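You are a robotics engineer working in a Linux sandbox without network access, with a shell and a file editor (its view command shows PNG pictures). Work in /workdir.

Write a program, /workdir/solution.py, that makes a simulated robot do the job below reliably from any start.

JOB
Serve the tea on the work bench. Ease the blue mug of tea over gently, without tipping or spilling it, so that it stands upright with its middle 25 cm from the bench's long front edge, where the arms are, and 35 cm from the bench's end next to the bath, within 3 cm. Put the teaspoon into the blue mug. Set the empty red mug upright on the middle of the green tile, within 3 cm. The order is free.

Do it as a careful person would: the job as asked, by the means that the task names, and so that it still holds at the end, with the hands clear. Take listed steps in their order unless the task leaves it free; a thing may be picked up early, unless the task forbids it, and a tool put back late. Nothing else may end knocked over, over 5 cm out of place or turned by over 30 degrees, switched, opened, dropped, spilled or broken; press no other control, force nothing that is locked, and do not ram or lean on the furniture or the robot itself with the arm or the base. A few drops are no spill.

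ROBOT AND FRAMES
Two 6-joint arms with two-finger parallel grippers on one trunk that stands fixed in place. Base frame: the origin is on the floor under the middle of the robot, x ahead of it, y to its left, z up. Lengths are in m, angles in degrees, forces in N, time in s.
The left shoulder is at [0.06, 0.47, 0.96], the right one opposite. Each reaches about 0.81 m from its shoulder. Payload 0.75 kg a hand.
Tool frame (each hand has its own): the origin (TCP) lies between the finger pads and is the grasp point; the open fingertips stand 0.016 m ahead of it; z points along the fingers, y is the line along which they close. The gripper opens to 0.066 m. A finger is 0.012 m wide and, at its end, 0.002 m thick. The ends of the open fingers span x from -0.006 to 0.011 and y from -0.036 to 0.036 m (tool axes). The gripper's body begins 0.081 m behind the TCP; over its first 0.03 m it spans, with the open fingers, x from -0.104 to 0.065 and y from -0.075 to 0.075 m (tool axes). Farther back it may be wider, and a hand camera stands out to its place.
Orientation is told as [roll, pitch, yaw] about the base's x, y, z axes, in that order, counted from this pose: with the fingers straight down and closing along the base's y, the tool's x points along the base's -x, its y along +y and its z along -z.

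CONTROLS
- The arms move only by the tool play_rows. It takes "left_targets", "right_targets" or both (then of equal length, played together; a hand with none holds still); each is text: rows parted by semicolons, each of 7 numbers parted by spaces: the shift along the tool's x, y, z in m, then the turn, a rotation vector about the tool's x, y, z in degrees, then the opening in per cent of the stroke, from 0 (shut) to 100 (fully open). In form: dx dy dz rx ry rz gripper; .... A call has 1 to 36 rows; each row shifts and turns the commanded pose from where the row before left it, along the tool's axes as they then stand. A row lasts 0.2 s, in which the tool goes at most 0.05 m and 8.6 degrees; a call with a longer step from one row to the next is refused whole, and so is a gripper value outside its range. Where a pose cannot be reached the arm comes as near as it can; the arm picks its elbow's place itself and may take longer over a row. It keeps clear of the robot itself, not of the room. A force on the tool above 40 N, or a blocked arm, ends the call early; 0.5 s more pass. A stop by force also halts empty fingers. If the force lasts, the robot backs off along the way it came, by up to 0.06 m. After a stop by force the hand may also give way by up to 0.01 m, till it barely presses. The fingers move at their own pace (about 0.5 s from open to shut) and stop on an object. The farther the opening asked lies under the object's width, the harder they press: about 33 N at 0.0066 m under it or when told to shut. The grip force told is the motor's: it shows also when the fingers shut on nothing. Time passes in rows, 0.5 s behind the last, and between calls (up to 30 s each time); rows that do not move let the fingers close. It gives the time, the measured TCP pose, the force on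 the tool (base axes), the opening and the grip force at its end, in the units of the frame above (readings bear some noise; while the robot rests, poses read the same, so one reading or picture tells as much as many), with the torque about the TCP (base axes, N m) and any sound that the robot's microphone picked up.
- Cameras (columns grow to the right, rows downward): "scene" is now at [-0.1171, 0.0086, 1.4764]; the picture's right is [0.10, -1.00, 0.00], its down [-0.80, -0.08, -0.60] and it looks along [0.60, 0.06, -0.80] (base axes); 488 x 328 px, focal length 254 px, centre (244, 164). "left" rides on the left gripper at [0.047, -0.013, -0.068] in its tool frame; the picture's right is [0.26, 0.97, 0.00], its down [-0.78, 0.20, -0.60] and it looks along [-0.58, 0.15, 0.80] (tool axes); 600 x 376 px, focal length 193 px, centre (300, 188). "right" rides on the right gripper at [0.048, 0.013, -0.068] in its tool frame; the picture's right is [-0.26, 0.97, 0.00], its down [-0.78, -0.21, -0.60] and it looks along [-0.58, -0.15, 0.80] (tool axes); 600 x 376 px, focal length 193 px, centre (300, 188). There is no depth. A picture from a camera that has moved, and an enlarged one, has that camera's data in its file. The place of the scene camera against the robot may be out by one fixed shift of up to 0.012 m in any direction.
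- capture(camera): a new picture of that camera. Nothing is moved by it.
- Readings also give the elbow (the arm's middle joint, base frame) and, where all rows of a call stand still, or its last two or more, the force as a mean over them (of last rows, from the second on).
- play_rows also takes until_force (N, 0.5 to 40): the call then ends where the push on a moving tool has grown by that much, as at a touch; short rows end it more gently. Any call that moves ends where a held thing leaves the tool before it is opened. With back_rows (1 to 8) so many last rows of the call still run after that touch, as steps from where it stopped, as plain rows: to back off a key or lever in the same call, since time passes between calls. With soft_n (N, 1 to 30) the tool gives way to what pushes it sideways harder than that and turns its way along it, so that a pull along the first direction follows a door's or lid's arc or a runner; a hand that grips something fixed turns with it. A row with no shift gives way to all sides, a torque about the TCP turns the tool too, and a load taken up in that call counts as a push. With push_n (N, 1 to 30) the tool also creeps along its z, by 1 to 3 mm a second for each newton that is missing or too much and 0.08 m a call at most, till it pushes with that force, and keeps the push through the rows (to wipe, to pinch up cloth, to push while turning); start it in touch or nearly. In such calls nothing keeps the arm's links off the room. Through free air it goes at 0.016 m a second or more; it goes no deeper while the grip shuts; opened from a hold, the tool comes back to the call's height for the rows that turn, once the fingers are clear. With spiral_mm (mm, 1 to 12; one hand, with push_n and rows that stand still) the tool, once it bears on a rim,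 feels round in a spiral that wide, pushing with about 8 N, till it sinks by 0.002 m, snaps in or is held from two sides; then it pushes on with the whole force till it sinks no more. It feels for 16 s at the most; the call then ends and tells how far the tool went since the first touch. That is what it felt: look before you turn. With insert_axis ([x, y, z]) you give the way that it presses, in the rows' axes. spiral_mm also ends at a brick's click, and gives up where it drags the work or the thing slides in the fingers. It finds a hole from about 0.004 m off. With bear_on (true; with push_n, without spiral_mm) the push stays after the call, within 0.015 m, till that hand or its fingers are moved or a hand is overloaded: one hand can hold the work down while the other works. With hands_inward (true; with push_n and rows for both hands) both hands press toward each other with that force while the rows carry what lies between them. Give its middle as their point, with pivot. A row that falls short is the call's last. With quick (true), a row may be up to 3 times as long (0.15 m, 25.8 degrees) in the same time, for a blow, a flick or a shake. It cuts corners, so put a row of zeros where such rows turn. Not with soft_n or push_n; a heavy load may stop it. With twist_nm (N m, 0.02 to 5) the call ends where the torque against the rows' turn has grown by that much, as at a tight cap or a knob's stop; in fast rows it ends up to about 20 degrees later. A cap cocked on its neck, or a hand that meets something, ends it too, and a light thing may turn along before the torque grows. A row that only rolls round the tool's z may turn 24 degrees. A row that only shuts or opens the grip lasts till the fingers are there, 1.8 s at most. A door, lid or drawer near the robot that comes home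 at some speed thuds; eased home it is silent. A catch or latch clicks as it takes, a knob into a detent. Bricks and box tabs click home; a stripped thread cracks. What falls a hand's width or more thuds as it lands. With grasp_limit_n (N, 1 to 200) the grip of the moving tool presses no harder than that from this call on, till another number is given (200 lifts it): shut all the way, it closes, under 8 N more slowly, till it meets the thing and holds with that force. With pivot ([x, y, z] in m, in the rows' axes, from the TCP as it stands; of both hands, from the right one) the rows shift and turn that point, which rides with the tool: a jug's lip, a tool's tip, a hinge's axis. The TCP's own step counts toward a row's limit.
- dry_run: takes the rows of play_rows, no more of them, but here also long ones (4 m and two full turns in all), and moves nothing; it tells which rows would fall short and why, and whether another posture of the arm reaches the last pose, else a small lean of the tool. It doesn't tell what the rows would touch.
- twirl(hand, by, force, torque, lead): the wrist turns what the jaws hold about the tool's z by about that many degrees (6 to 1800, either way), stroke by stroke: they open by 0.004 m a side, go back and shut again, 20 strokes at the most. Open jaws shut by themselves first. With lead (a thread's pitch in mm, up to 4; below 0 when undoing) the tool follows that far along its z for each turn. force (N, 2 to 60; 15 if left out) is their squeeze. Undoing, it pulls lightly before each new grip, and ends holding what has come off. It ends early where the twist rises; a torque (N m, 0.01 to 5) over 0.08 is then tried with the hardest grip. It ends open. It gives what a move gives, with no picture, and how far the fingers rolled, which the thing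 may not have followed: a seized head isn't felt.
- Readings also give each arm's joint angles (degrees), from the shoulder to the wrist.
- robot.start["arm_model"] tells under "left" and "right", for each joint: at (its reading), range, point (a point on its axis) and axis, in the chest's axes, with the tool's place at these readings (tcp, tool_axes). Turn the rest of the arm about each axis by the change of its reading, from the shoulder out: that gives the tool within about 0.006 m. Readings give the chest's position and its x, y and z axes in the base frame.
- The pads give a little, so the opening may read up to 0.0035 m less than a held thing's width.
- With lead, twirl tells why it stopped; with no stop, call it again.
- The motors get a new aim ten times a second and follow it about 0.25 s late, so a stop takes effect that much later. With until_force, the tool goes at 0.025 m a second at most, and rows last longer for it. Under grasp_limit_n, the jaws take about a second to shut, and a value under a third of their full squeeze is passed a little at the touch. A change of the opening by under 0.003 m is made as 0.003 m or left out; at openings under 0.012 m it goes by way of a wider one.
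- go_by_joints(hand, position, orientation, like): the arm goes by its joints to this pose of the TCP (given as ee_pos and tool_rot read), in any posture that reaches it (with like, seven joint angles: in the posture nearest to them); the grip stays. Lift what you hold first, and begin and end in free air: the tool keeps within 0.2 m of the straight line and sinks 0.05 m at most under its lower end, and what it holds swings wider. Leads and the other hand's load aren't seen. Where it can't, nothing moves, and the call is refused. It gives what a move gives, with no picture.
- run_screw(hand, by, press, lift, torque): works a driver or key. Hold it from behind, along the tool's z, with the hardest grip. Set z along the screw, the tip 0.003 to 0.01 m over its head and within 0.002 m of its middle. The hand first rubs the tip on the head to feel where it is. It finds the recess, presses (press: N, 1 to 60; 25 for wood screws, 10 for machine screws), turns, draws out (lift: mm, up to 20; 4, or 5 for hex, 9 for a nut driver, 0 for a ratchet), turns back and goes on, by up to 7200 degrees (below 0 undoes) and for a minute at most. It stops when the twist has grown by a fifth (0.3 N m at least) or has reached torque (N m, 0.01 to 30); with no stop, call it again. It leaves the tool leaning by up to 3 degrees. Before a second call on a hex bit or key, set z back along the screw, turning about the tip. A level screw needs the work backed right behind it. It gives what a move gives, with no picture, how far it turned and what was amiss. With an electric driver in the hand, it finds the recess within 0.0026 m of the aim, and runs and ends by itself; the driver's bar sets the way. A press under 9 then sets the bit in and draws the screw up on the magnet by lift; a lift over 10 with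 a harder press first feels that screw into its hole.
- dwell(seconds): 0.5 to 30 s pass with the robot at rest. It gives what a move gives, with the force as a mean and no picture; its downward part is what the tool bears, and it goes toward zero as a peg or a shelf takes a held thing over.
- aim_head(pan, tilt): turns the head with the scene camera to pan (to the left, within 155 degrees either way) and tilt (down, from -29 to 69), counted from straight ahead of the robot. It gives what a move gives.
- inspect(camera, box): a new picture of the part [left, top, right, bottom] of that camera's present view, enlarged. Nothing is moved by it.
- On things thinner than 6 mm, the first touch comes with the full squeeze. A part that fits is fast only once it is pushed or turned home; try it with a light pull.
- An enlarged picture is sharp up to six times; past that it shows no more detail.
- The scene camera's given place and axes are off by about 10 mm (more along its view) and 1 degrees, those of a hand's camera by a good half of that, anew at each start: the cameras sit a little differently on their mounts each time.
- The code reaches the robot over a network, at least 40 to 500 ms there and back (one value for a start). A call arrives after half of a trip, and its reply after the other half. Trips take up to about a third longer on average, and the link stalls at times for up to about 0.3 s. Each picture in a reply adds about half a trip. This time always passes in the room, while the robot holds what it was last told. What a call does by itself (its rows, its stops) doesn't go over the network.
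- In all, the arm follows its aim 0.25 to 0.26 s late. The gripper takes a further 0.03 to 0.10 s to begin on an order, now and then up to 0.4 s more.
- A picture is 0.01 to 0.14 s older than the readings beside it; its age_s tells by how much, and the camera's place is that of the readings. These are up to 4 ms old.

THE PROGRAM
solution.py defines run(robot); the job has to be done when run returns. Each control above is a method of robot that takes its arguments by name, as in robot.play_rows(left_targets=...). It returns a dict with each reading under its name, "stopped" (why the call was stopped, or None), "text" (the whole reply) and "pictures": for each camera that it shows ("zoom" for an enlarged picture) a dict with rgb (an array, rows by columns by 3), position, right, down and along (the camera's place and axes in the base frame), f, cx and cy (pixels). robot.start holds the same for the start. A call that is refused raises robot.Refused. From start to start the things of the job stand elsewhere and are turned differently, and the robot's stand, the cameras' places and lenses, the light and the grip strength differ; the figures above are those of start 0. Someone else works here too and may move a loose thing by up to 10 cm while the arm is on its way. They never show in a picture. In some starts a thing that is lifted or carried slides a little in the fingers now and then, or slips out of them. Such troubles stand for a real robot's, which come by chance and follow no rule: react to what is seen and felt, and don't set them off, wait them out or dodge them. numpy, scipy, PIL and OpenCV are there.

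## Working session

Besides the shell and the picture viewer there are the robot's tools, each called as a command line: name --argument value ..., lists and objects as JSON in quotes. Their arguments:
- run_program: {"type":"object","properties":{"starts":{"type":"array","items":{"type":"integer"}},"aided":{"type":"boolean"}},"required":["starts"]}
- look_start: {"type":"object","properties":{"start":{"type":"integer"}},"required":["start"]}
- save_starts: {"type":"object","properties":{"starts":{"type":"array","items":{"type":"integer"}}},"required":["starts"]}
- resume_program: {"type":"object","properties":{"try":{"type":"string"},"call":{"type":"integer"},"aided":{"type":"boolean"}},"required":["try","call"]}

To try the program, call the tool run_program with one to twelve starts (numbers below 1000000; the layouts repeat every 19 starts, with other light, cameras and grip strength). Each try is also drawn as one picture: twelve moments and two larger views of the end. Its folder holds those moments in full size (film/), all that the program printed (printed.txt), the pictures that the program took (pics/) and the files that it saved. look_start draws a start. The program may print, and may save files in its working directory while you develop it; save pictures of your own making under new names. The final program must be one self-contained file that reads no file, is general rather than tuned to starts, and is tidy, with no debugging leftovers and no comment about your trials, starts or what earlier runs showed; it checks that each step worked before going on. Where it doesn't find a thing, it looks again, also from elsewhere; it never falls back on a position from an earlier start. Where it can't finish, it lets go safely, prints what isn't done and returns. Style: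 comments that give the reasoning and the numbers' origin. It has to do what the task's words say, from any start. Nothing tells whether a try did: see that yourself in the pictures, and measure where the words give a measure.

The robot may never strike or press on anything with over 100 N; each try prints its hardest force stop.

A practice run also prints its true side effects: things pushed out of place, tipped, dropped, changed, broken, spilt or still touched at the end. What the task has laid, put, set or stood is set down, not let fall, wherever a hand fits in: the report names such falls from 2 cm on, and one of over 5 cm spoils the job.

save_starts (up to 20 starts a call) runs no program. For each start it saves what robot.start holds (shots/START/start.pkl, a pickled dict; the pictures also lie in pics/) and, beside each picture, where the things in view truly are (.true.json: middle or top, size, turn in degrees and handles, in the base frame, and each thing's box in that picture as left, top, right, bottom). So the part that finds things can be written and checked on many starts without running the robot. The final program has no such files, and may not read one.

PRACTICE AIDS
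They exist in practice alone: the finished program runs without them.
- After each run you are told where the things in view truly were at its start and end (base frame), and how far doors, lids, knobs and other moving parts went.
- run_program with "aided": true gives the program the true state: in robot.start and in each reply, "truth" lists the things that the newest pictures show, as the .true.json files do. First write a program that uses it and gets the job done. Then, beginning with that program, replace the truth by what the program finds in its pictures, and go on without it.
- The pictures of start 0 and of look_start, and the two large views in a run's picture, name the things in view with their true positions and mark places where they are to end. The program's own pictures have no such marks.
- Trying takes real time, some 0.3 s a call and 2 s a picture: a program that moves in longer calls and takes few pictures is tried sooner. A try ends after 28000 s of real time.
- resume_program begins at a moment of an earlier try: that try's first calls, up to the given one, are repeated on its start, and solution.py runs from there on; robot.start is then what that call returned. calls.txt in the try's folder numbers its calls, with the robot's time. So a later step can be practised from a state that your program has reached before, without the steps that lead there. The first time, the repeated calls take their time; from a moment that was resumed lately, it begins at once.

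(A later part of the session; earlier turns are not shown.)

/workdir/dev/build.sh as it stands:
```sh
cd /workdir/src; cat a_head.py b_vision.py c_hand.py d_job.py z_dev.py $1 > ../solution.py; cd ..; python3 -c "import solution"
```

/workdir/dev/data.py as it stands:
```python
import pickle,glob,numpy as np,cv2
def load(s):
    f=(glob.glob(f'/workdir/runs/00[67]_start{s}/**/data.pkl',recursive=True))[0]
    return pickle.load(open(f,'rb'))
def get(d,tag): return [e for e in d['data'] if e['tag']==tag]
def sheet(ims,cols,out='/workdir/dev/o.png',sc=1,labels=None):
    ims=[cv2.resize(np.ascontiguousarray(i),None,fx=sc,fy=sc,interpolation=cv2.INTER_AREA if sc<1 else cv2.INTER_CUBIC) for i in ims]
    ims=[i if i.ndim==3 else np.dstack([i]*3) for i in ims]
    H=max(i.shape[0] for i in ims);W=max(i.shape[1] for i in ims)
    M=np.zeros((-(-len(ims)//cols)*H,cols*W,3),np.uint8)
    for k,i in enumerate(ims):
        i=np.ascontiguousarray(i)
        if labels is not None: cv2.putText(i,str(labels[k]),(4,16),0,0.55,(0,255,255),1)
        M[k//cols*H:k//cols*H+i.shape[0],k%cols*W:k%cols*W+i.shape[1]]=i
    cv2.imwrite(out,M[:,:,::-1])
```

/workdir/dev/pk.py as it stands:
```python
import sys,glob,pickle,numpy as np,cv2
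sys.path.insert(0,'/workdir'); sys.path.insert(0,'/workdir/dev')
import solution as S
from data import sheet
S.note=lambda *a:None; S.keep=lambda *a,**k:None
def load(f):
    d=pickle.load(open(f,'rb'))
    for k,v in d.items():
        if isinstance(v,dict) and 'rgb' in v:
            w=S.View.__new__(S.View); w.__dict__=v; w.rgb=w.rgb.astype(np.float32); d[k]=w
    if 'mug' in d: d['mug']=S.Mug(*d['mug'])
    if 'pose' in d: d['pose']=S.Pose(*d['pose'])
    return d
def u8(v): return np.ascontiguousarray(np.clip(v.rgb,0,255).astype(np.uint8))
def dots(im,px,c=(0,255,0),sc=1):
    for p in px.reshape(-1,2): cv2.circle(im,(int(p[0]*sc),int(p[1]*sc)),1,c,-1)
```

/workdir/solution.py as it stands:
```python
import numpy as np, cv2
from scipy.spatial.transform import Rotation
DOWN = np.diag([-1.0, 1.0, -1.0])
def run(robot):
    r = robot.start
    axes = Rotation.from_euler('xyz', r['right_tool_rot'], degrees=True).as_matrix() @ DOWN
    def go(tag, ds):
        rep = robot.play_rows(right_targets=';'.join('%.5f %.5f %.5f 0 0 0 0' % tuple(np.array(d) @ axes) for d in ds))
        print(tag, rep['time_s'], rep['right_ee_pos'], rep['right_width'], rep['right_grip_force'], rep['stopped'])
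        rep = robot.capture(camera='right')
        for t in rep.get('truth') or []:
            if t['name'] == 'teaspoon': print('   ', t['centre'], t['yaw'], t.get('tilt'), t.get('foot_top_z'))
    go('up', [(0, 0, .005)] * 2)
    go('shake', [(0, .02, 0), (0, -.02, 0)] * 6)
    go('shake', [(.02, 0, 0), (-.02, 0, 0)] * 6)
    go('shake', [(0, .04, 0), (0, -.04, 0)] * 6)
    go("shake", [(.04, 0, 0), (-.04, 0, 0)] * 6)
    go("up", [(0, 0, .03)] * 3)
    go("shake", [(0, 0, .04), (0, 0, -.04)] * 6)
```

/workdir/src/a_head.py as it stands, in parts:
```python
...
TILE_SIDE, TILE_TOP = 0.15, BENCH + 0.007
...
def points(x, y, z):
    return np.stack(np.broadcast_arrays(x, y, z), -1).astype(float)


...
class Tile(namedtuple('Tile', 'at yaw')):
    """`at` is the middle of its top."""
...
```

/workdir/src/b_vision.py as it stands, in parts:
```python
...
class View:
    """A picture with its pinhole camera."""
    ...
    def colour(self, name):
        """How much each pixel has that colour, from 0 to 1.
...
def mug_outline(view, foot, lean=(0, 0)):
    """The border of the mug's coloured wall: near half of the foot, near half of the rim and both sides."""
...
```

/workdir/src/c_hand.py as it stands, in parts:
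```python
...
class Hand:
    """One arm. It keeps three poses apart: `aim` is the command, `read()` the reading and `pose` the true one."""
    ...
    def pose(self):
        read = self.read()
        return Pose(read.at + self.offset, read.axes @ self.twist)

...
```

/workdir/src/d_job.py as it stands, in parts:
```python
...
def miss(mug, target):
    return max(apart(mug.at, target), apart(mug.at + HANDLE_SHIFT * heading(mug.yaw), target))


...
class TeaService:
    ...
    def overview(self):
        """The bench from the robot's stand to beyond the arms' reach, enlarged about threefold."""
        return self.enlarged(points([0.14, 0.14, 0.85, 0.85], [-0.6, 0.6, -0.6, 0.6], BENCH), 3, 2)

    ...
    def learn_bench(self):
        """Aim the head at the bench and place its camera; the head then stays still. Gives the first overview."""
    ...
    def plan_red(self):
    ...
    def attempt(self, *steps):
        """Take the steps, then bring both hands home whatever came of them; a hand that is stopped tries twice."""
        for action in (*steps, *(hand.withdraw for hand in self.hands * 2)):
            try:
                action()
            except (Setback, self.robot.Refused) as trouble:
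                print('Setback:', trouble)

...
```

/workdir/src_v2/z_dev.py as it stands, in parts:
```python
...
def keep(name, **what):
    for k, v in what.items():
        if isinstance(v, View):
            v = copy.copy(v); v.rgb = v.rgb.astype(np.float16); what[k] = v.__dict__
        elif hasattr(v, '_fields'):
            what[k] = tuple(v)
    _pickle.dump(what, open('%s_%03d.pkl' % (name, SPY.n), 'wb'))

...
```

resume_program --try "018_start12" --call 136 --aided true

```text
start 12: the program ran to its end; ended at 188 s after 14 calls; force stops 0; side effects: teaspoon is still touched; picture: runs/022_start12/film.png
truly, at the start (base frame, m): mug middle [0.444, -0.002, 0.907], turned 180.0 degrees; work bench top [0.59, 0.37, 0.86], turned -180.0 degrees; teaspoon middle [0.356, -0.269, 0.867], turned 5.0 degrees; mug middle [0.352, 0.139, 0.907], turned 180.0 degrees; wall tile middle [0.52, 0.2, 0.863], turned -180.0 degrees; roller wheel middle [0.485, -0.33, 0.881], turned to 0.0 degrees (shut 0.0, open 360.0)
truly, at the end (base frame, m): mug middle [0.441, -0.132, 0.907], turned -178.0 degrees; work bench top [0.59, 0.37, 0.86], turned -180.0 degrees; teaspoon middle [0.353, -0.269, 0.97], turned 7.0 degrees; mug middle [0.519, 0.196, 0.914], turned -167.0 degrees; wall tile middle [0.52, 0.2, 0.863], turned 180.0 degrees; roller wheel middle [0.485, -0.33, 0.881], turned to 0.0 degrees (shut 0.0, open 360.0); seam roller middle [0.571, -0.342, 0.875], turned 180.0 degrees; levelling wedge middle [0.56, 0.495, 0.868], turned -180.0 degrees; carpenter's pencil middle [0.58, 0.54, 0.863], turned -180.0 degrees; stud finder middle [0.55, 0.64, 0.874], turned -90.0 degrees
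truly, parts that move: roller wheel turns from 0 (shut) to 360 (open) degrees: 0 at the start, 0 to 0 on the way, 0 at the end; sealant gun trigger turns from 0 (shut) to 19 (open) degrees: -0 at the start, -0 to -0 on the way, -0 at the end
up 169.6 [0.3306, -0.2722, 0.8809] 0.0063 33.3 None
    [0.351, -0.274, 0.869] 6.0 3 [0.86, 0.877]
shake 172.9 [0.3341, -0.2677, 0.8848] 0.0063 33.3 None
    [0.355, -0.27, 0.872] 6.0 3 [0.864, 0.88]
shake 176.2 [0.3355, -0.271, 0.8841] 0.0063 32.8 None
    [0.356, -0.273, 0.871] 6.0 3 [0.863, 0.88]
shake 179.4 [0.333, -0.2679, 0.8843] 0.0063 33.1 None
    [0.354, -0.271, 0.872] 6.0 3 [0.863, 0.88]
shake 182.7 [0.3369, -0.2688, 0.884] 0.0063 32.6 None
    [0.357, -0.27, 0.872] 6.0 3 [0.863, 0.88]
up 184.2 [0.3331, -0.2704, 0.9698] 0.0063 33.1 None
    [0.352, -0.27, 0.957] 7.0 3 [0.948, 0.966]
shake 187.4 [0.333, -0.2699, 0.9834] 0.0063 33.4 None
    [0.353, -0.269, 0.97] 7.0 4 [0.962, 0.978]
```

```bash
cd /workdir; sed -n 106,109p runs/017_start100/log.txt | cut -c1-140; grep -n " 7[6-9]\.[0-9] s\| 80\.[0-9] s" runs/017_start100/calls.txt
```

```text
   right t 76.9 14 rows aim [ 0.4319 -0.1796  0.8622] lag [ 1.  3. 16.] [-0.9 -0.3  0.3] F [0.9, 1.4, 3.4] w 0.0252 stopped in row 8 (right 
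   right t 78.3 3 rows aim [ 0.4319 -0.1796  0.8746] lag [1. 3. 3.] [-0.1  0.1  0.1] F [-0.1, 2.1, 0.8] w 0.0066 
   right t 79.4 2 rows aim [ 0.4319 -0.1796  0.8746] lag [1. 3. 3.] [-0.1  0.1  0.1] F [0.1, 1.1, 1.4] w 0.0066 
   right t 81.4 6 rows aim [ 0.4319 -0.1796  0.9146] lag [ -2.   0. -11.] [0.6 1.6 0.1] F [-1.4, -1.0, -8.8] w 0.0066 
57:57 76.9 s play_rows
58:58 78.3 s play_rows
59:59 79.4 s play_rows
```

```bash
cd /workdir; cat > dev/shuttle.py <<'EOF'

# dev: carry the red mug to and fro, with a hand picture after every move
_follow, _state = Hand.follow, dict(on=False)
def _f(self, aims, opening=None):
    try:
        if _state['on'] and self.opening == 0 and len(aims) == 7:
            for part in (aims[:3], aims[3:]):
                _follow(self, part, opening); snap(self)
        else:
            _follow(self, aims, opening)
            if _state['on'] and self.opening == 0: snap(self)
    except Setback:
        if _state['on']: snap(self)
        raise
def snap(hand):
    r = hand.robot.capture(camera=hand.side)
    view = View(r['pictures'][hand.side]); pose = hand.pose
    view.position, view.axes = pose.at + pose.axes @ hand.camera.position, pose.axes @ hand.camera.axes
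    keep('inhand', view=view, pose=pose, mug=_state['s'].things['red'], truth=[t for t in r.get('truth', []) if t['name'] == 'mug'], width=hand.width, grip=_state['grip'])
Hand.follow = _f
def _serve(self):
    _state['s'] = self
    self.attempt()
    view = self.learn_bench()
    home = None
    self.follow_tile = lambda hand: None
    for i in range(6):
        self.attempt(partial(self.survey, view))
        red, tile = self.things['red'], self.things['tile']
        if not red: return ['red']
        if home is None: home = red.at
        if miss(red, tile.at) < 0.04:
            real = tile
            def planner():
                self.things['tile'] = Tile(points(*home[:2], TILE_TOP), 0)
                try: return TeaService.plan_red(self)
                finally: self.things['tile'] = real
            self.plan_red = planner
        else:
            self.__dict__.pop('plan_red', None)
        plan = self.plan_red()
        if not plan: return ['red']
        _state.update(on=True, grip=i)
        self.attempt(partial(self.set_red, plan))
        _state['on'] = False
        view = self.overview()
    return []
TeaService.serve = _serve
EOF
sh dev/build.sh ../dev/shuttle.py
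```

```text
(no output)
```

run_program --starts '[12,3]' --aided true

```text
start 12: the program ran to its end; ended at 310 s after 309 calls; force stops 0; side effects: none; picture: runs/023_start12/film.png
truly, at the start (base frame, m): mug middle [0.444, -0.002, 0.907], turned 180.0 degrees; work bench top [0.59, 0.37, 0.86], turned -180.0 degrees; teaspoon middle [0.356, -0.269, 0.867], turned 5.0 degrees; mug middle [0.352, 0.139, 0.907], turned 180.0 degrees; wall tile middle [0.52, 0.2, 0.863], turned -180.0 degrees; roller wheel middle [0.485, -0.33, 0.881], turned to 0.0 degrees (shut 0.0, open 360.0)
truly, at the end (base frame, m): mug middle [0.444, -0.002, 0.907], turned 180.0 degrees; work bench top [0.59, 0.37, 0.86], turned -180.0 degrees; teaspoon middle [0.356, -0.269, 0.867], turned 5.0 degrees; mug middle [0.363, 0.133, 0.907], turned 174.0 degrees; wall tile middle [0.52, 0.2, 0.863], turned 180.0 degrees; roller wheel middle [0.485, -0.33, 0.881], turned to 0.0 degrees (shut 0.0, open 360.0); levelling wedge middle [0.56, 0.495, 0.868], turned -180.0 degrees; carpenter's pencil middle [0.58, 0.54, 0.863], turned -180.0 degrees; stud finder middle [0.55, 0.64, 0.874], turned -90.0 degrees
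truly, parts that move: roller wheel turns from 0 (shut) to 360 (open) degrees: 0 at the start, 0 to 0 on the way, 0 at the end; stud finder button slides from 0 (shut) to 3 (open) mm: -0 at the start, -0 to -0 on the way, -0 at the end; damp meter button slides from 0 (shut) to 3 (open) mm: -0 at the start, -0 to -0 on the way, -0 at the end; sealant gun trigger turns from 0 (shut) to 19 (open) degrees: -0 at the start, -0 to -0 on the way, -0 at the end; board screw 4 slides from 0 (shut) to 20 (open) mm: 0 at the start, 0 to 0 on the way, 0 at the end; board screw 3 slides from 0 (shut) to 20 (open) mm: 0 at the start, 0 to 0 on the way, 0 at the end; board screw 2 slides from 0 (shut) to 20 (open) mm: 0 at the start, 0 to 0 on the way, 0 at the end
The tea is served.

start 3: the program ran to its end; ended at 186 s after 164 calls; force stops 0; side effects: none; picture: runs/023_start3/film.png
truly, at the start (base frame, m): mug middle [0.416, 0.029, 0.907], turned 180.0 degrees; work bench top [0.64, 0.37, 0.86], turned 180.0 degrees; teaspoon middle [0.434, -0.295, 0.867], turned -112.0 degrees; mug middle [0.383, 0.194, 0.907], turned 180.0 degrees; wall tile middle [0.53, 0.198, 0.863], turned 179.0 degrees; roller wheel middle [0.535, -0.33, 0.881], turned to 0.0 degrees (shut 0.0, open 360.0)
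truly, at the end (base frame, m): mug middle [0.416, 0.029, 0.907], turned 180.0 degrees; work bench top [0.64, 0.37, 0.86], turned 180.0 degrees; teaspoon middle [0.434, -0.295, 0.867], turned -112.0 degrees; mug middle [0.394, 0.194, 0.907], turned 179.0 degrees; wall tile middle [0.53, 0.198, 0.863], turned 179.0 degrees; roller wheel middle [0.535, -0.33, 0.881], turned to 0.0 degrees (shut 0.0, open 360.0); levelling wedge middle [0.61, 0.495, 0.868], turned 180.0 degrees
truly, parts that move: roller wheel turns from 0 (shut) to 360 (open) degrees: 0 at the start, 0 to 0 on the way, 0 at the end; stud finder button slides from 0 (shut) to 3 (open) mm: -0 at the start, -0 to -0 on the way, -0 at the end; sealant gun trigger turns from 0 (shut) to 19 (open) degrees: -0 at the start, -0 to -0 on the way, -0 at the end; board screw 3 slides from 0 (shut) to 20 (open) mm: 0 at the start, 0 to 0 on the way, 0 at the end; board screw 2 slides from 0 (shut) to 20 (open) mm: 0 at the start, 0 to 0 on the way, 0 at the end
Setback: the red mug is not where it was
Setback: the red mug is not where it was
Setback: the red mug is not where it was
Setback: the red mug is not where it was
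The tea is served.
```

```bash
cd /workdir; grep  "TRUE mug\|Setback\|left the tool\|PLAN" runs/023_start12/log.txt | cut -c1-110 | head -90; echo; grep  "TRUE\|Setback\|red mug\|PLAN\|true" runs/023_start3/log.txt | cut -c1-130 | tail -32
```

```text
   TRUE mug (0.444, -0.002, 0.907) 180.0 0 [0.86, 0.955]
   TRUE mug (0.352, 0.139, 0.907) 180.0 0 [0.86, 0.955]
   PLAN red left [-47.5573   1.      15.    ] gap 0.084 [0.5305 0.1939 0.867 ] 16.412843709880292 0
   TRUE mug (0.352, 0.138, 0.908) -179.0 1 [0.86, 0.956]
   TRUE mug (0.349, 0.141, 0.918) -179.0 2 [0.868, 0.968]
   TRUE mug (0.351, 0.138, 0.925) -179.0 1 [0.876, 0.974]
   TRUE mug (0.353, 0.137, 0.936) -179.0 1 [0.887, 0.984]
   TRUE mug (0.359, 0.141, 0.937) -178.0 1 [0.889, 0.986]
   TRUE mug (0.386, 0.15, 0.953) -176.0 3 [0.903, 1.004]
   TRUE mug (0.418, 0.162, 0.934) -172.0 1 [0.886, 0.983]
   TRUE mug (0.46, 0.177, 0.934) -168.0 1 [0.885, 0.983]
   TRUE mug (0.487, 0.188, 0.935) -165.0 1 [0.886, 0.983]
   TRUE mug (0.511, 0.196, 0.934) -163.0 1 [0.885, 0.983]
   TRUE mug (0.514, 0.198, 0.935) -162.0 1 [0.886, 0.983]
   TRUE mug (0.516, 0.197, 0.926) -162.0 1 [0.877, 0.974]
   TRUE mug (0.516, 0.198, 0.915) -162.0 1 [0.867, 0.964]
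   TRUE mug (0.515, 0.198, 0.914) -162.0 0 [0.867, 0.962]
   PLAN red left [-30.1663   1.      15.    ] gap 0.083 [0.3837 0.1303 0.867 ] -17.05318387161668 0
   TRUE mug (0.517, 0.198, 0.915) -161.0 1 [0.867, 0.963]
   TRUE mug (0.514, 0.2, 0.923) -161.0 1 [0.874, 0.972]
   TRUE mug (0.517, 0.198, 0.932) -161.0 1 [0.883, 0.98]
   TRUE mug (0.512, 0.194, 0.928) -161.0 1 [0.879, 0.977]
   TRUE mug (0.484, 0.184, 0.92) -164.0 2 [0.87, 0.969]
   TRUE mug (0.452, 0.172, 0.934) -168.0 1 [0.886, 0.982]
   TRUE mug (0.409, 0.155, 0.935) -173.0 1 [0.887, 0.984]
   TRUE mug (0.383, 0.145, 0.932) -176.0 1 [0.884, 0.981]
   TRUE mug (0.365, 0.138, 0.933) -178.0 1 [0.885, 0.981]
   TRUE mug (0.364, 0.136, 0.933) -178.0 1 [0.884, 0.982]
   TRUE mug (0.364, 0.137, 0.928) -178.0 1 [0.879, 0.976]
   TRUE mug (0.364, 0.137, 0.92) -178.0 1 [0.872, 0.969]
   TRUE mug (0.366, 0.136, 0.907) -180.0 0 [0.86, 0.955]
   PLAN red left [-46.5742   1.      15.    ] gap 0.080 [0.5306 0.1937 0.867 ] 15.430888076699489 0
   TRUE mug (0.367, 0.136, 0.909) -179.0 2 [0.859, 0.958]
   TRUE mug (0.364, 0.138, 0.921) -179.0 3 [0.871, 0.971]
   TRUE mug (0.366, 0.136, 0.925) -179.0 2 [0.875, 0.975]
   TRUE mug (0.368, 0.135, 0.937) -179.0 2 [0.887, 0.987]
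   TRUE mug (0.374, 0.137, 0.941) -179.0 2 [0.891, 0.99]
   TRUE mug (0.401, 0.148, 0.955) -176.0 3 [0.904, 1.005]
   TRUE mug (0.431, 0.163, 0.937) -172.0 2 [0.887, 0.987]
   TRUE mug (0.47, 0.18, 0.937) -168.0 2 [0.887, 0.987]
   TRUE mug (0.497, 0.192, 0.936) -166.0 2 [0.886, 0.986]
   TRUE mug (0.514, 0.201, 0.936) -164.0 2 [0.886, 0.986]
   TRUE mug (0.515, 0.201, 0.936) -163.0 2 [0.886, 0.986]
   TRUE mug (0.518, 0.199, 0.929) -163.0 2 [0.879, 0.979]
   TRUE mug (0.518, 0.199, 0.916) -163.0 2 [0.867, 0.966]
   TRUE mug (0.517, 0.202, 0.914) -166.0 0 [0.867, 0.962]
   PLAN red left [-29.8652   1.      15.    ] gap 0.083 [0.3837 0.1295 0.867 ] -17.35427577067449 0
   TRUE mug (0.52, 0.199, 0.916) -161.0 2 [0.866, 0.966]
   TRUE mug (0.518, 0.2, 0.925) -161.0 2 [0.875, 0.975]
   TRUE mug (0.52, 0.198, 0.93) -161.0 2 [0.88, 0.98]
   TRUE mug (0.52, 0.199, 0.931) -161.0 2 [0.881, 0.98]
   TRUE mug (0.515, 0.197, 0.923) -162.0 2 [0.873, 0.973]
   TRUE mug (0.487, 0.186, 0.922) -165.0 2 [0.872, 0.972]
   TRUE mug (0.454, 0.17, 0.929) -167.0 4 [0.877, 0.982]
   TRUE mug (0.412, 0.151, 0.932) -172.0 5 [0.879, 0.985]
   TRUE mug (0.386, 0.141, 0.928) -175.0 4 [0.876, 0.981]
   TRUE mug (0.368, 0.133, 0.929) -177.0 4 [0.876, 0.981]
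   TRUE mug (0.366, 0.133, 0.928) -177.0 5 [0.875, 0.98]
   TRUE mug (0.367, 0.133, 0.924) -177.0 5 [0.871, 0.977]
   TRUE mug (0.366, 0.133, 0.917) -177.0 6 [0.863, 0.971]
   TRUE mug (0.365, 0.137, 0.907) 172.0 0 [0.86, 0.955]
   PLAN red left [-46.7716   1.      15.    ] gap 0.083 [0.5308 0.1924 0.867 ] 15.62408530147377 0
   TRUE mug (0.365, 0.137, 0.908) 172.0 0 [0.86, 0.955]
   TRUE mug (0.362, 0.141, 0.917) 172.0 1 [0.868, 0.966]
   TRUE mug (0.365, 0.138, 0.923) 172.0 1 [0.875, 0.971]
   TRUE mug (0.366, 0.137, 0.934) 172.0 1 [0.885, 0.983]
   TRUE mug (0.371, 0.139, 0.937) 173.0 2 [0.888, 0.986]
   TRUE mug (0.398, 0.15, 0.953) 175.0 3 [0.901, 1.004]
   TRUE mug (0.429, 0.164, 0.933) 179.0 2 [0.884, 0.982]
   TRUE mug (0.47, 0.183, 0.932) -177.0 1 [0.883, 0.981]
   TRUE mug (0.5, 0.204, 0.918) -177.0 17 [0.852, 0.984]
   TRUE mug (0.513, 0.199, 0.927) -170.0 4 [0.875, 0.979]
   TRUE mug (0.517, 0.2, 0.927) -170.0 4 [0.874, 0.979]
   TRUE mug (0.518, 0.199, 0.918) -170.0 5 [0.866, 0.971]
   TRUE mug (0.52, 0.2, 0.915) -169.0 3 [0.864, 0.967]
   TRUE mug (0.523, 0.199, 0.914) -168.0 0 [0.867, 0.962]
   PLAN red left [-29.7717   1.      15.    ] gap 0.082 [0.3836 0.1292 0.867 ] -17.447717792929808 0
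   TRUE mug (0.523, 0.196, 0.915) -166.0 0 [0.867, 0.962]
   TRUE mug (0.521, 0.197, 0.925) -166.0 1 [0.876, 0.974]
   TRUE mug (0.522, 0.197, 0.927) -166.0 1 [0.879, 0.976]
   TRUE mug (0.524, 0.196, 0.93) -166.0 0 [0.882, 0.978]
   TRUE mug (0.518, 0.194, 0.923) -167.0 1 [0.875, 0.972]
   TRUE mug (0.491, 0.184, 0.922) -170.0 1 [0.873, 0.971]
   TRUE mug (0.46, 0.171, 0.933) -174.0 0 [0.885, 0.981]
   TRUE mug (0.416, 0.154, 0.934) -178.0 0 [0.886, 0.982]
   TRUE mug (0.388, 0.146, 0.932) 179.0 0 [0.884, 0.98]
   TRUE mug (0.366, 0.137, 0.932) 176.0 0 [0.885, 0.98]
   TRUE mug (0.362, 0.134, 0.931) 176.0 0 [0.883, 0.979]
   TRUE mug (0.361, 0.134, 0.925) 176.0 0 [0.877, 0.973]
   TRUE mug (0.361, 0.134, 0.919) 176.0 1 [0.871, 0.968]

   red mug [ 0.5048  0.2514  0.867   0.0046 -0.0048] score 0.18 handle -82 0.43
   >> Setback: the red mug is not where it was
   red mug [ 0.56    0.1964  0.8666  0.3875 -0.8567] score 0.75 handle 40 0.01
   left true [0.4869 0.2404 1.0844] offset [12.5 -7.  -0.2] twist [ 1.  -2.4 -0.3]
   red mug [ 0.5581  0.1955  0.8667  0.0782 -0.6292] score 0.36 handle -168 0.52
   PLAN red left [-28.8642   1.      15.    ] gap 0.089 [0.4214 0.1907 0.867 ] -9.612229496234306 0
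   left true [0.5575 0.2377 1.0558] offset [12.2 -6.9 -0.1] twist [ 1.2 -2.1 -0.2]
   left true [0.5617 0.2356 1.023 ] offset [11.5 -6.4 -1.2] twist [ 1.2 -2.  -0.5]
   red mug [ 0.4927  0.2609  0.867  -0.0003 -0.0002] score 0.17 handle -70 0.18
   >> Setback: the red mug is not where it was
   red mug [ 0.5599  0.1963  0.8666  0.336  -0.8296] score 0.76 handle 40 0.01
   left true [0.4885 0.2375 1.0818] offset [11.7 -7.  -1.2] twist [ 1.  -2.8 -0.4]
   red mug [ 0.5578  0.1953  0.8667 -0.185  -0.9998] score 0.32 handle -168 0.50
   PLAN red left [-28.8862   1.      15.    ] gap 0.089 [0.4214 0.1907 0.867 ] -9.59018249164211 0
   left true [0.5605 0.2352 1.0565] offset [12.3 -6.7 -0.4] twist [ 1.  -2.1 -0.2]
   left true [0.5615 0.2368 1.0138] offset [11.3 -6.1 -0.2] twist [ 1.3 -2.2 -0.5]
   red mug [ 0.5561  0.1943  0.8671 -0.5855 -0.0372] score 0.23 handle -168 0.11
   left true [0.5612 0.2374 1.0175] offset [11.4 -6.4 -0.8] twist [ 1.2 -2.1 -0.6]
   red mug [ 0.5561  0.1946  0.8672 -0.4163 -0.1477] score 0.22 handle -172 0.08
   left true [0.5629 0.2307 0.9976] offset [11.3 -6.9 -0.7] twist [ 1.2 -2.1 -0.7]
   red mug [ 0.5566  0.1945  0.8668 -0.2239 -0.3724] score 0.21 handle -170 0.08
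   TRUE mug (0.529, 0.195, 0.915) -167.0 0 [0.867, 0.962]
   TRUE mug (0.527, 0.197, 0.924) -167.0 2 [0.875, 0.973]
   TRUE mug (0.53, 0.196, 0.929) -167.0 2 [0.88, 0.978]
   TRUE mug (0.522, 0.196, 0.917) -167.0 2 [0.868, 0.967]
   TRUE mug (0.488, 0.197, 0.919) -170.0 2 [0.87, 0.969]
   TRUE mug (0.451, 0.195, 0.933) -173.0 2 [0.884, 0.983]
   TRUE mug (0.41, 0.193, 0.935) -176.0 2 [0.885, 0.985]
   TRUE mug (0.395, 0.196, 0.931) -177.0 2 [0.882, 0.98]
   TRUE mug (0.394, 0.195, 0.925) -177.0 2 [0.875, 0.974]
   TRUE mug (0.394, 0.195, 0.919) -177.0 2 [0.869, 0.969]
   TRUE mug (0.394, 0.194, 0.907) 179.0 0 [0.86, 0.955]
```

```bash
cd /workdir/dev; cat t_conf.py; ls ../runs/023_start3/*confirm*; grep -n "red mug \[\|Setback" ../runs/023_start3/log.txt | cut -c1-120
```

```text
from pk import *
out=[]
S.note=lambda *a: out.append(' '.join(str(np.round(x,3)) if isinstance(x,np.ndarray) else str(x) for x in a))
ims=[];lab=[]
name=sys.argv[2]
for f in sorted(glob.glob(f'../runs/{sys.argv[1]}/confirm_{name}_*.pkl')):
    d=load(f); v=d['view']; b=S.Mug(*d['before']); out.clear()
    m=S.find_mug(v,name,b.at[:2]-.12,b.at[:2]+.12,None,.0)
    im=u8(v)
    if m: dots(im,S.mug_outline(v,m.at)[0])
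    print(f[8:],out[-1:] , m and (1000*(m.at-b.at)).round())
    ims.append(im); lab.append(f.split('/')[2][4:]+f[-8:-4])
sheet(ims[-18:],3*2,labels=lab[-18:],sc=.45)
../runs/023_start3/confirm_red_012.pkl
../runs/023_start3/confirm_red_016.pkl
../runs/023_start3/confirm_red_018.pkl
../runs/023_start3/confirm_red_020.pkl
../runs/023_start3/confirm_red_058.pkl
../runs/023_start3/confirm_red_062.pkl
../runs/023_start3/confirm_red_073.pkl
../runs/023_start3/confirm_red_077.pkl
../runs/023_start3/confirm_red_088.pkl
../runs/023_start3/confirm_red_092.pkl
../runs/023_start3/confirm_red_103.pkl
../runs/023_start3/confirm_red_107.pkl
../runs/023_start3/confirm_red_118.pkl
../runs/023_start3/confirm_red_122.pkl
../runs/023_start3/confirm_red_124.pkl
../runs/023_start3/confirm_red_127.pkl
17:   red mug [ 0.4119  0.1903  0.8596  0.5442 -0.0785] score 0.74 handle -176 -0.00
26:   red mug [ 0.4106  0.1877  0.8597 -0.4532  0.3721] score 0.53 handle -180 0.50
38:   red mug [ 0.4085  0.188   0.8601 -0.5215  0.8031] score 0.27 handle -178 0.06
44:   red mug [ 0.4104  0.1888  0.8602 -0.1331 -0.2055] score 0.40 handle -178 0.10
49:   red mug [ 0.4096  0.1888  0.8599 -0.232   0.0966] score 0.31 handle -176 0.05
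99:   red mug [ 0.56    0.1963  0.8666  0.3832 -0.8589] score 0.75 handle 40 0.00
108:   red mug [ 0.5582  0.1951  0.8667 -0.0323 -0.7004] score 0.35 handle -168 0.51
120:   red mug [ 0.5547  0.1928  0.8672 -1.0599  0.692 ] score 0.17 handle -170 0.08
121:   >> Setback: the red mug is not where it was
132:   red mug [ 0.56    0.1963  0.8666  0.3323 -0.8683] score 0.75 handle 40 0.01
141:   red mug [ 0.5579  0.1949  0.8668 -0.1392 -0.6778] score 0.35 handle -168 0.51
153:   red mug [ 0.5562  0.1946  0.8672 -0.3514 -0.0903] score 0.19 handle -170 0.08
154:   >> Setback: the red mug is not where it was
165:   red mug [ 0.56    0.1963  0.8666  0.378  -0.8706] score 0.75 handle 40 0.01
174:   red mug [ 0.5575  0.1943  0.8668 -0.7149 -0.6093] score 0.35 handle -170 0.48
186:   red mug [ 0.5048  0.2514  0.867   0.0046 -0.0048] score 0.18 handle -82 0.43
187:   >> Setback: the red mug is not where it was
198:   red mug [ 0.56    0.1964  0.8666  0.3875 -0.8567] score 0.75 handle 40 0.01
207:   red mug [ 0.5581  0.1955  0.8667  0.0782 -0.6292] score 0.36 handle -168 0.52
219:   red mug [ 0.4927  0.2609  0.867  -0.0003 -0.0002] score 0.17 handle -70 0.18
220:   >> Setback: the red mug is not where it was
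231:   red mug [ 0.5599  0.1963  0.8666  0.336  -0.8296] score 0.76 handle 40 0.01
240:   red mug [ 0.5578  0.1953  0.8667 -0.185  -0.9998] score 0.32 handle -168 0.50
252:   red mug [ 0.5561  0.1943  0.8671 -0.5855 -0.0372] score 0.23 handle -168 0.11
258:   red mug [ 0.5561  0.1946  0.8672 -0.4163 -0.1477] score 0.22 handle -172 0.08
264:   red mug [ 0.5566  0.1945  0.8668 -0.2239 -0.3724] score 0.21 handle -170 0.08
```

```bash
cd /workdir/dev; cat pk.py; cat > t_c2.py <<'EOF'
from pk import *
ims=[];lab=[]
for f in sys.argv[1:]:
    d=load('../runs/'+f); v=d['view']; b=S.Mug(*d['before'])
    im=u8(v); dots(im,S.mug_outline(v,b.at)[0])
    ims+= [im, cv2.cvtColor((v.colour('red')*255).astype(np.uint8),cv2.COLOR_GRAY2RGB)]; lab+=[f[-20:],'']
sheet(ims,2,labels=lab,sc=1)
EOF
python3 t_c2.py 023_start3/confirm_red_058.pkl 023_start3/confirm_red_062.pkl 023_start3/confirm_red_018.pkl
```

```text
import sys,glob,pickle,numpy as np,cv2
sys.path.insert(0,'/workdir'); sys.path.insert(0,'/workdir/dev')
import solution as S
from data import sheet
S.note=lambda *a:None; S.keep=lambda *a,**k:None
def load(f):
    d=pickle.load(open(f,'rb'))
    for k,v in d.items():
        if isinstance(v,dict) and 'rgb' in v:
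            w=S.View.__new__(S.View); w.__dict__=v; w.rgb=w.rgb.astype(np.float32); d[k]=w
    if 'mug' in d: d['mug']=S.Mug(*d['mug'])
    if 'pose' in d: d['pose']=S.Pose(*d['pose'])
    return d
def u8(v): return np.ascontiguousarray(np.clip(v.rgb,0,255).astype(np.uint8))
def dots(im,px,c=(0,255,0),sc=1):
    for p in px.reshape(-1,2): cv2.circle(im,(int(p[0]*sc),int(p[1]*sc)),1,c,-1)
```

View /workdir/dev/o.png

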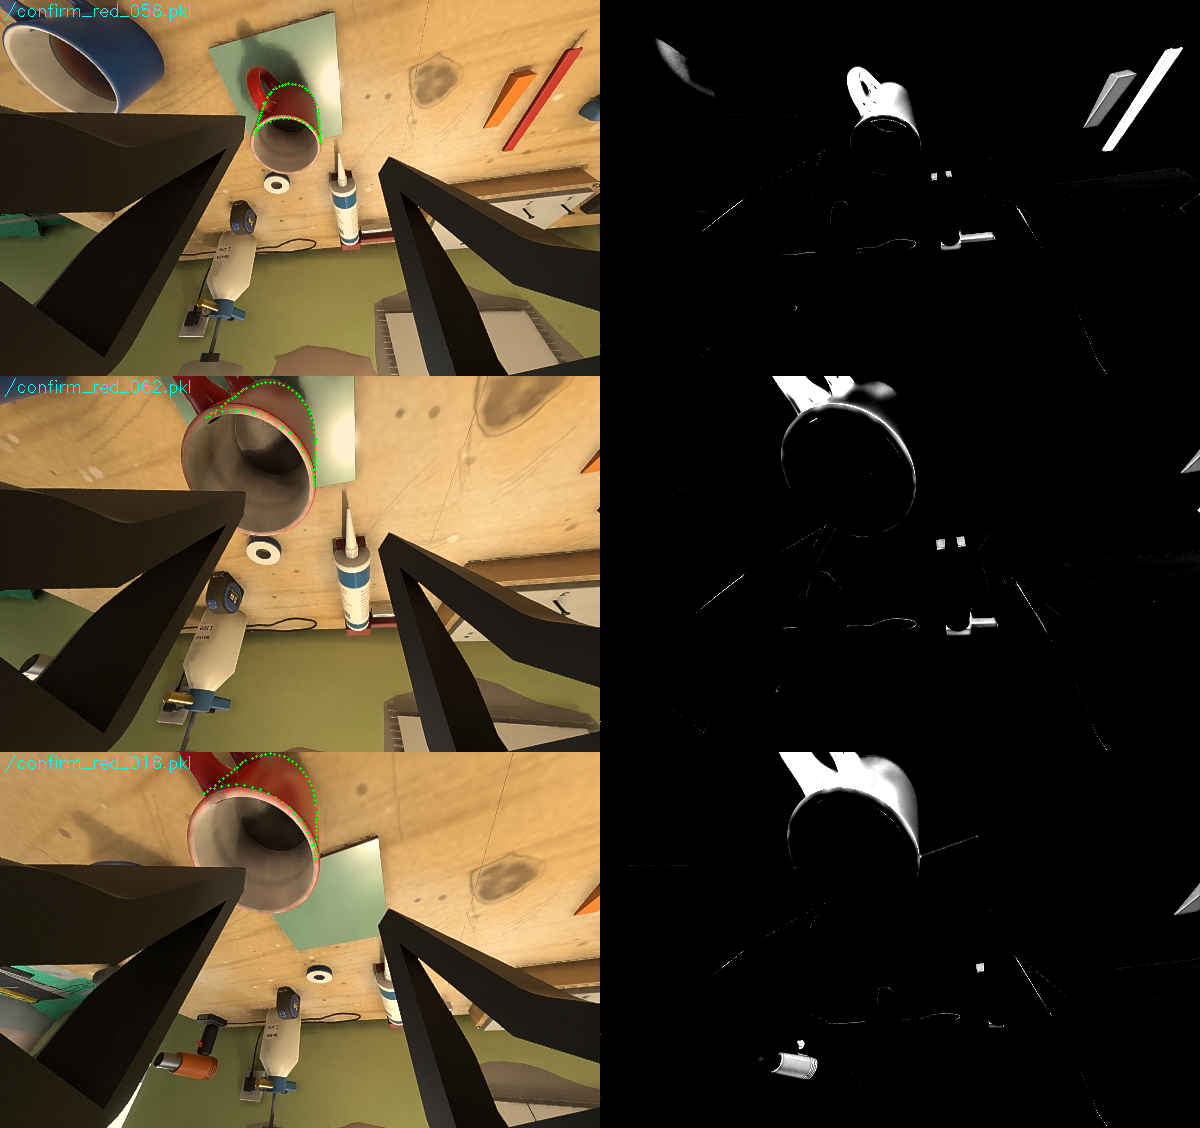

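```bash
cd /workdir/dev; grep "red mug \[\|Setback\|TRUE mug\|INJ" ../runs/018_start3/log.txt | cut -c1-120 | head -24; ls ../runs/018_start3/confirm_red* | head -7; cat > t_ih.py <<'EOF'
from pk import *
ims=[];lab=[]
fs=sorted(glob.glob('../runs/023_start12/inhand*.pkl'))
ds=[(f,load(f)) for f in fs]
ds=[(f,d) for f,d in ds if d['grip']==4]
for f,d in [ds[i] for i in (1,5,8,9,10,11)]:
    t=[t for t in d['truth'] if t['centre'][1]>0.1]
    ims.append(u8(d['view'])); lab.append(f[-7:-4]+' '+str(t and (t[0]['centre'],t[0]['tilt'])))
sheet(ims,2,labels=lab,sc=1)
EOF
python3 t_ih.py
```

```text
   TRUE mug (0.416, 0.029, 0.907) 180.0 0 [0.86, 0.955]
   TRUE mug (0.383, 0.194, 0.907) 180.0 0 [0.86, 0.955]
   red mug [0.4116 0.1898 0.8596 0.5048 0.0097] score 0.74 handle -176 -0.01
   red mug [ 0.4106  0.1875  0.8597 -0.4333  0.213 ] score 0.52 handle -180 0.51
   red mug [ 0.4089  0.1879  0.8601 -0.3427  0.5485] score 0.28 handle -178 0.06
   red mug [ 0.4103  0.1885  0.8601 -0.0051 -0.1962] score 0.37 handle -180 0.09
   red mug [ 0.4103  0.1888  0.86   -0.0615 -0.2889] score 0.30 handle -178 0.08
   INJECT red drop
   >> Setback: the red mug has slipped from the fingers
   TRUE mug (0.417, 0.196, 0.909) 174.0 9 [0.853, 0.966]
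   red mug [ 0.4394  0.1878  0.8598 -0.6259 -0.8575] score 0.50 handle -160 -0.01
   red mug [ 0.4444  0.185   0.8595 -1.3128 -3.3203] score 0.21 handle 172 0.42
   red mug [ 0.4397  0.1896  0.8596  0.1847 -1.2798] score 0.13 handle 174 0.07
   >> Setback: the red mug is not where it was
   red mug [ 0.4394  0.188   0.8598 -0.5148 -0.8952] score 0.50 handle -160 -0.01
   red mug [ 0.4443  0.1854  0.8595 -1.0984 -3.2712] score 0.20 handle 172 0.41
   red mug [ 0.4393  0.1901  0.8596  0.413  -1.0256] score 0.14 handle 174 0.07
   >> Setback: the red mug is not where it was
   red mug [ 0.4397  0.1878  0.8598 -0.6182 -0.949 ] score 0.50 handle -160 -0.01
   TRUE mug (0.49, -0.125, 0.907) -178.0 0 [0.86, 0.955]
   TRUE mug (0.491, -0.129, 0.907) -173.0 0 [0.86, 0.955]
   red mug [ 0.4471  0.1898  0.8595  0.1797 -4.0378] score 0.43 handle 172 0.06
   INJECT lay back
   >> Setback: injected
../runs/018_start3/confirm_red_012.pkl
../runs/018_start3/confirm_red_016.pkl
../runs/018_start3/confirm_red_018.pkl
../runs/018_start3/confirm_red_020.pkl
../runs/018_start3/confirm_red_044.pkl
../runs/018_start3/confirm_red_048.pkl
../runs/018_start3/confirm_red_059.pkl
```

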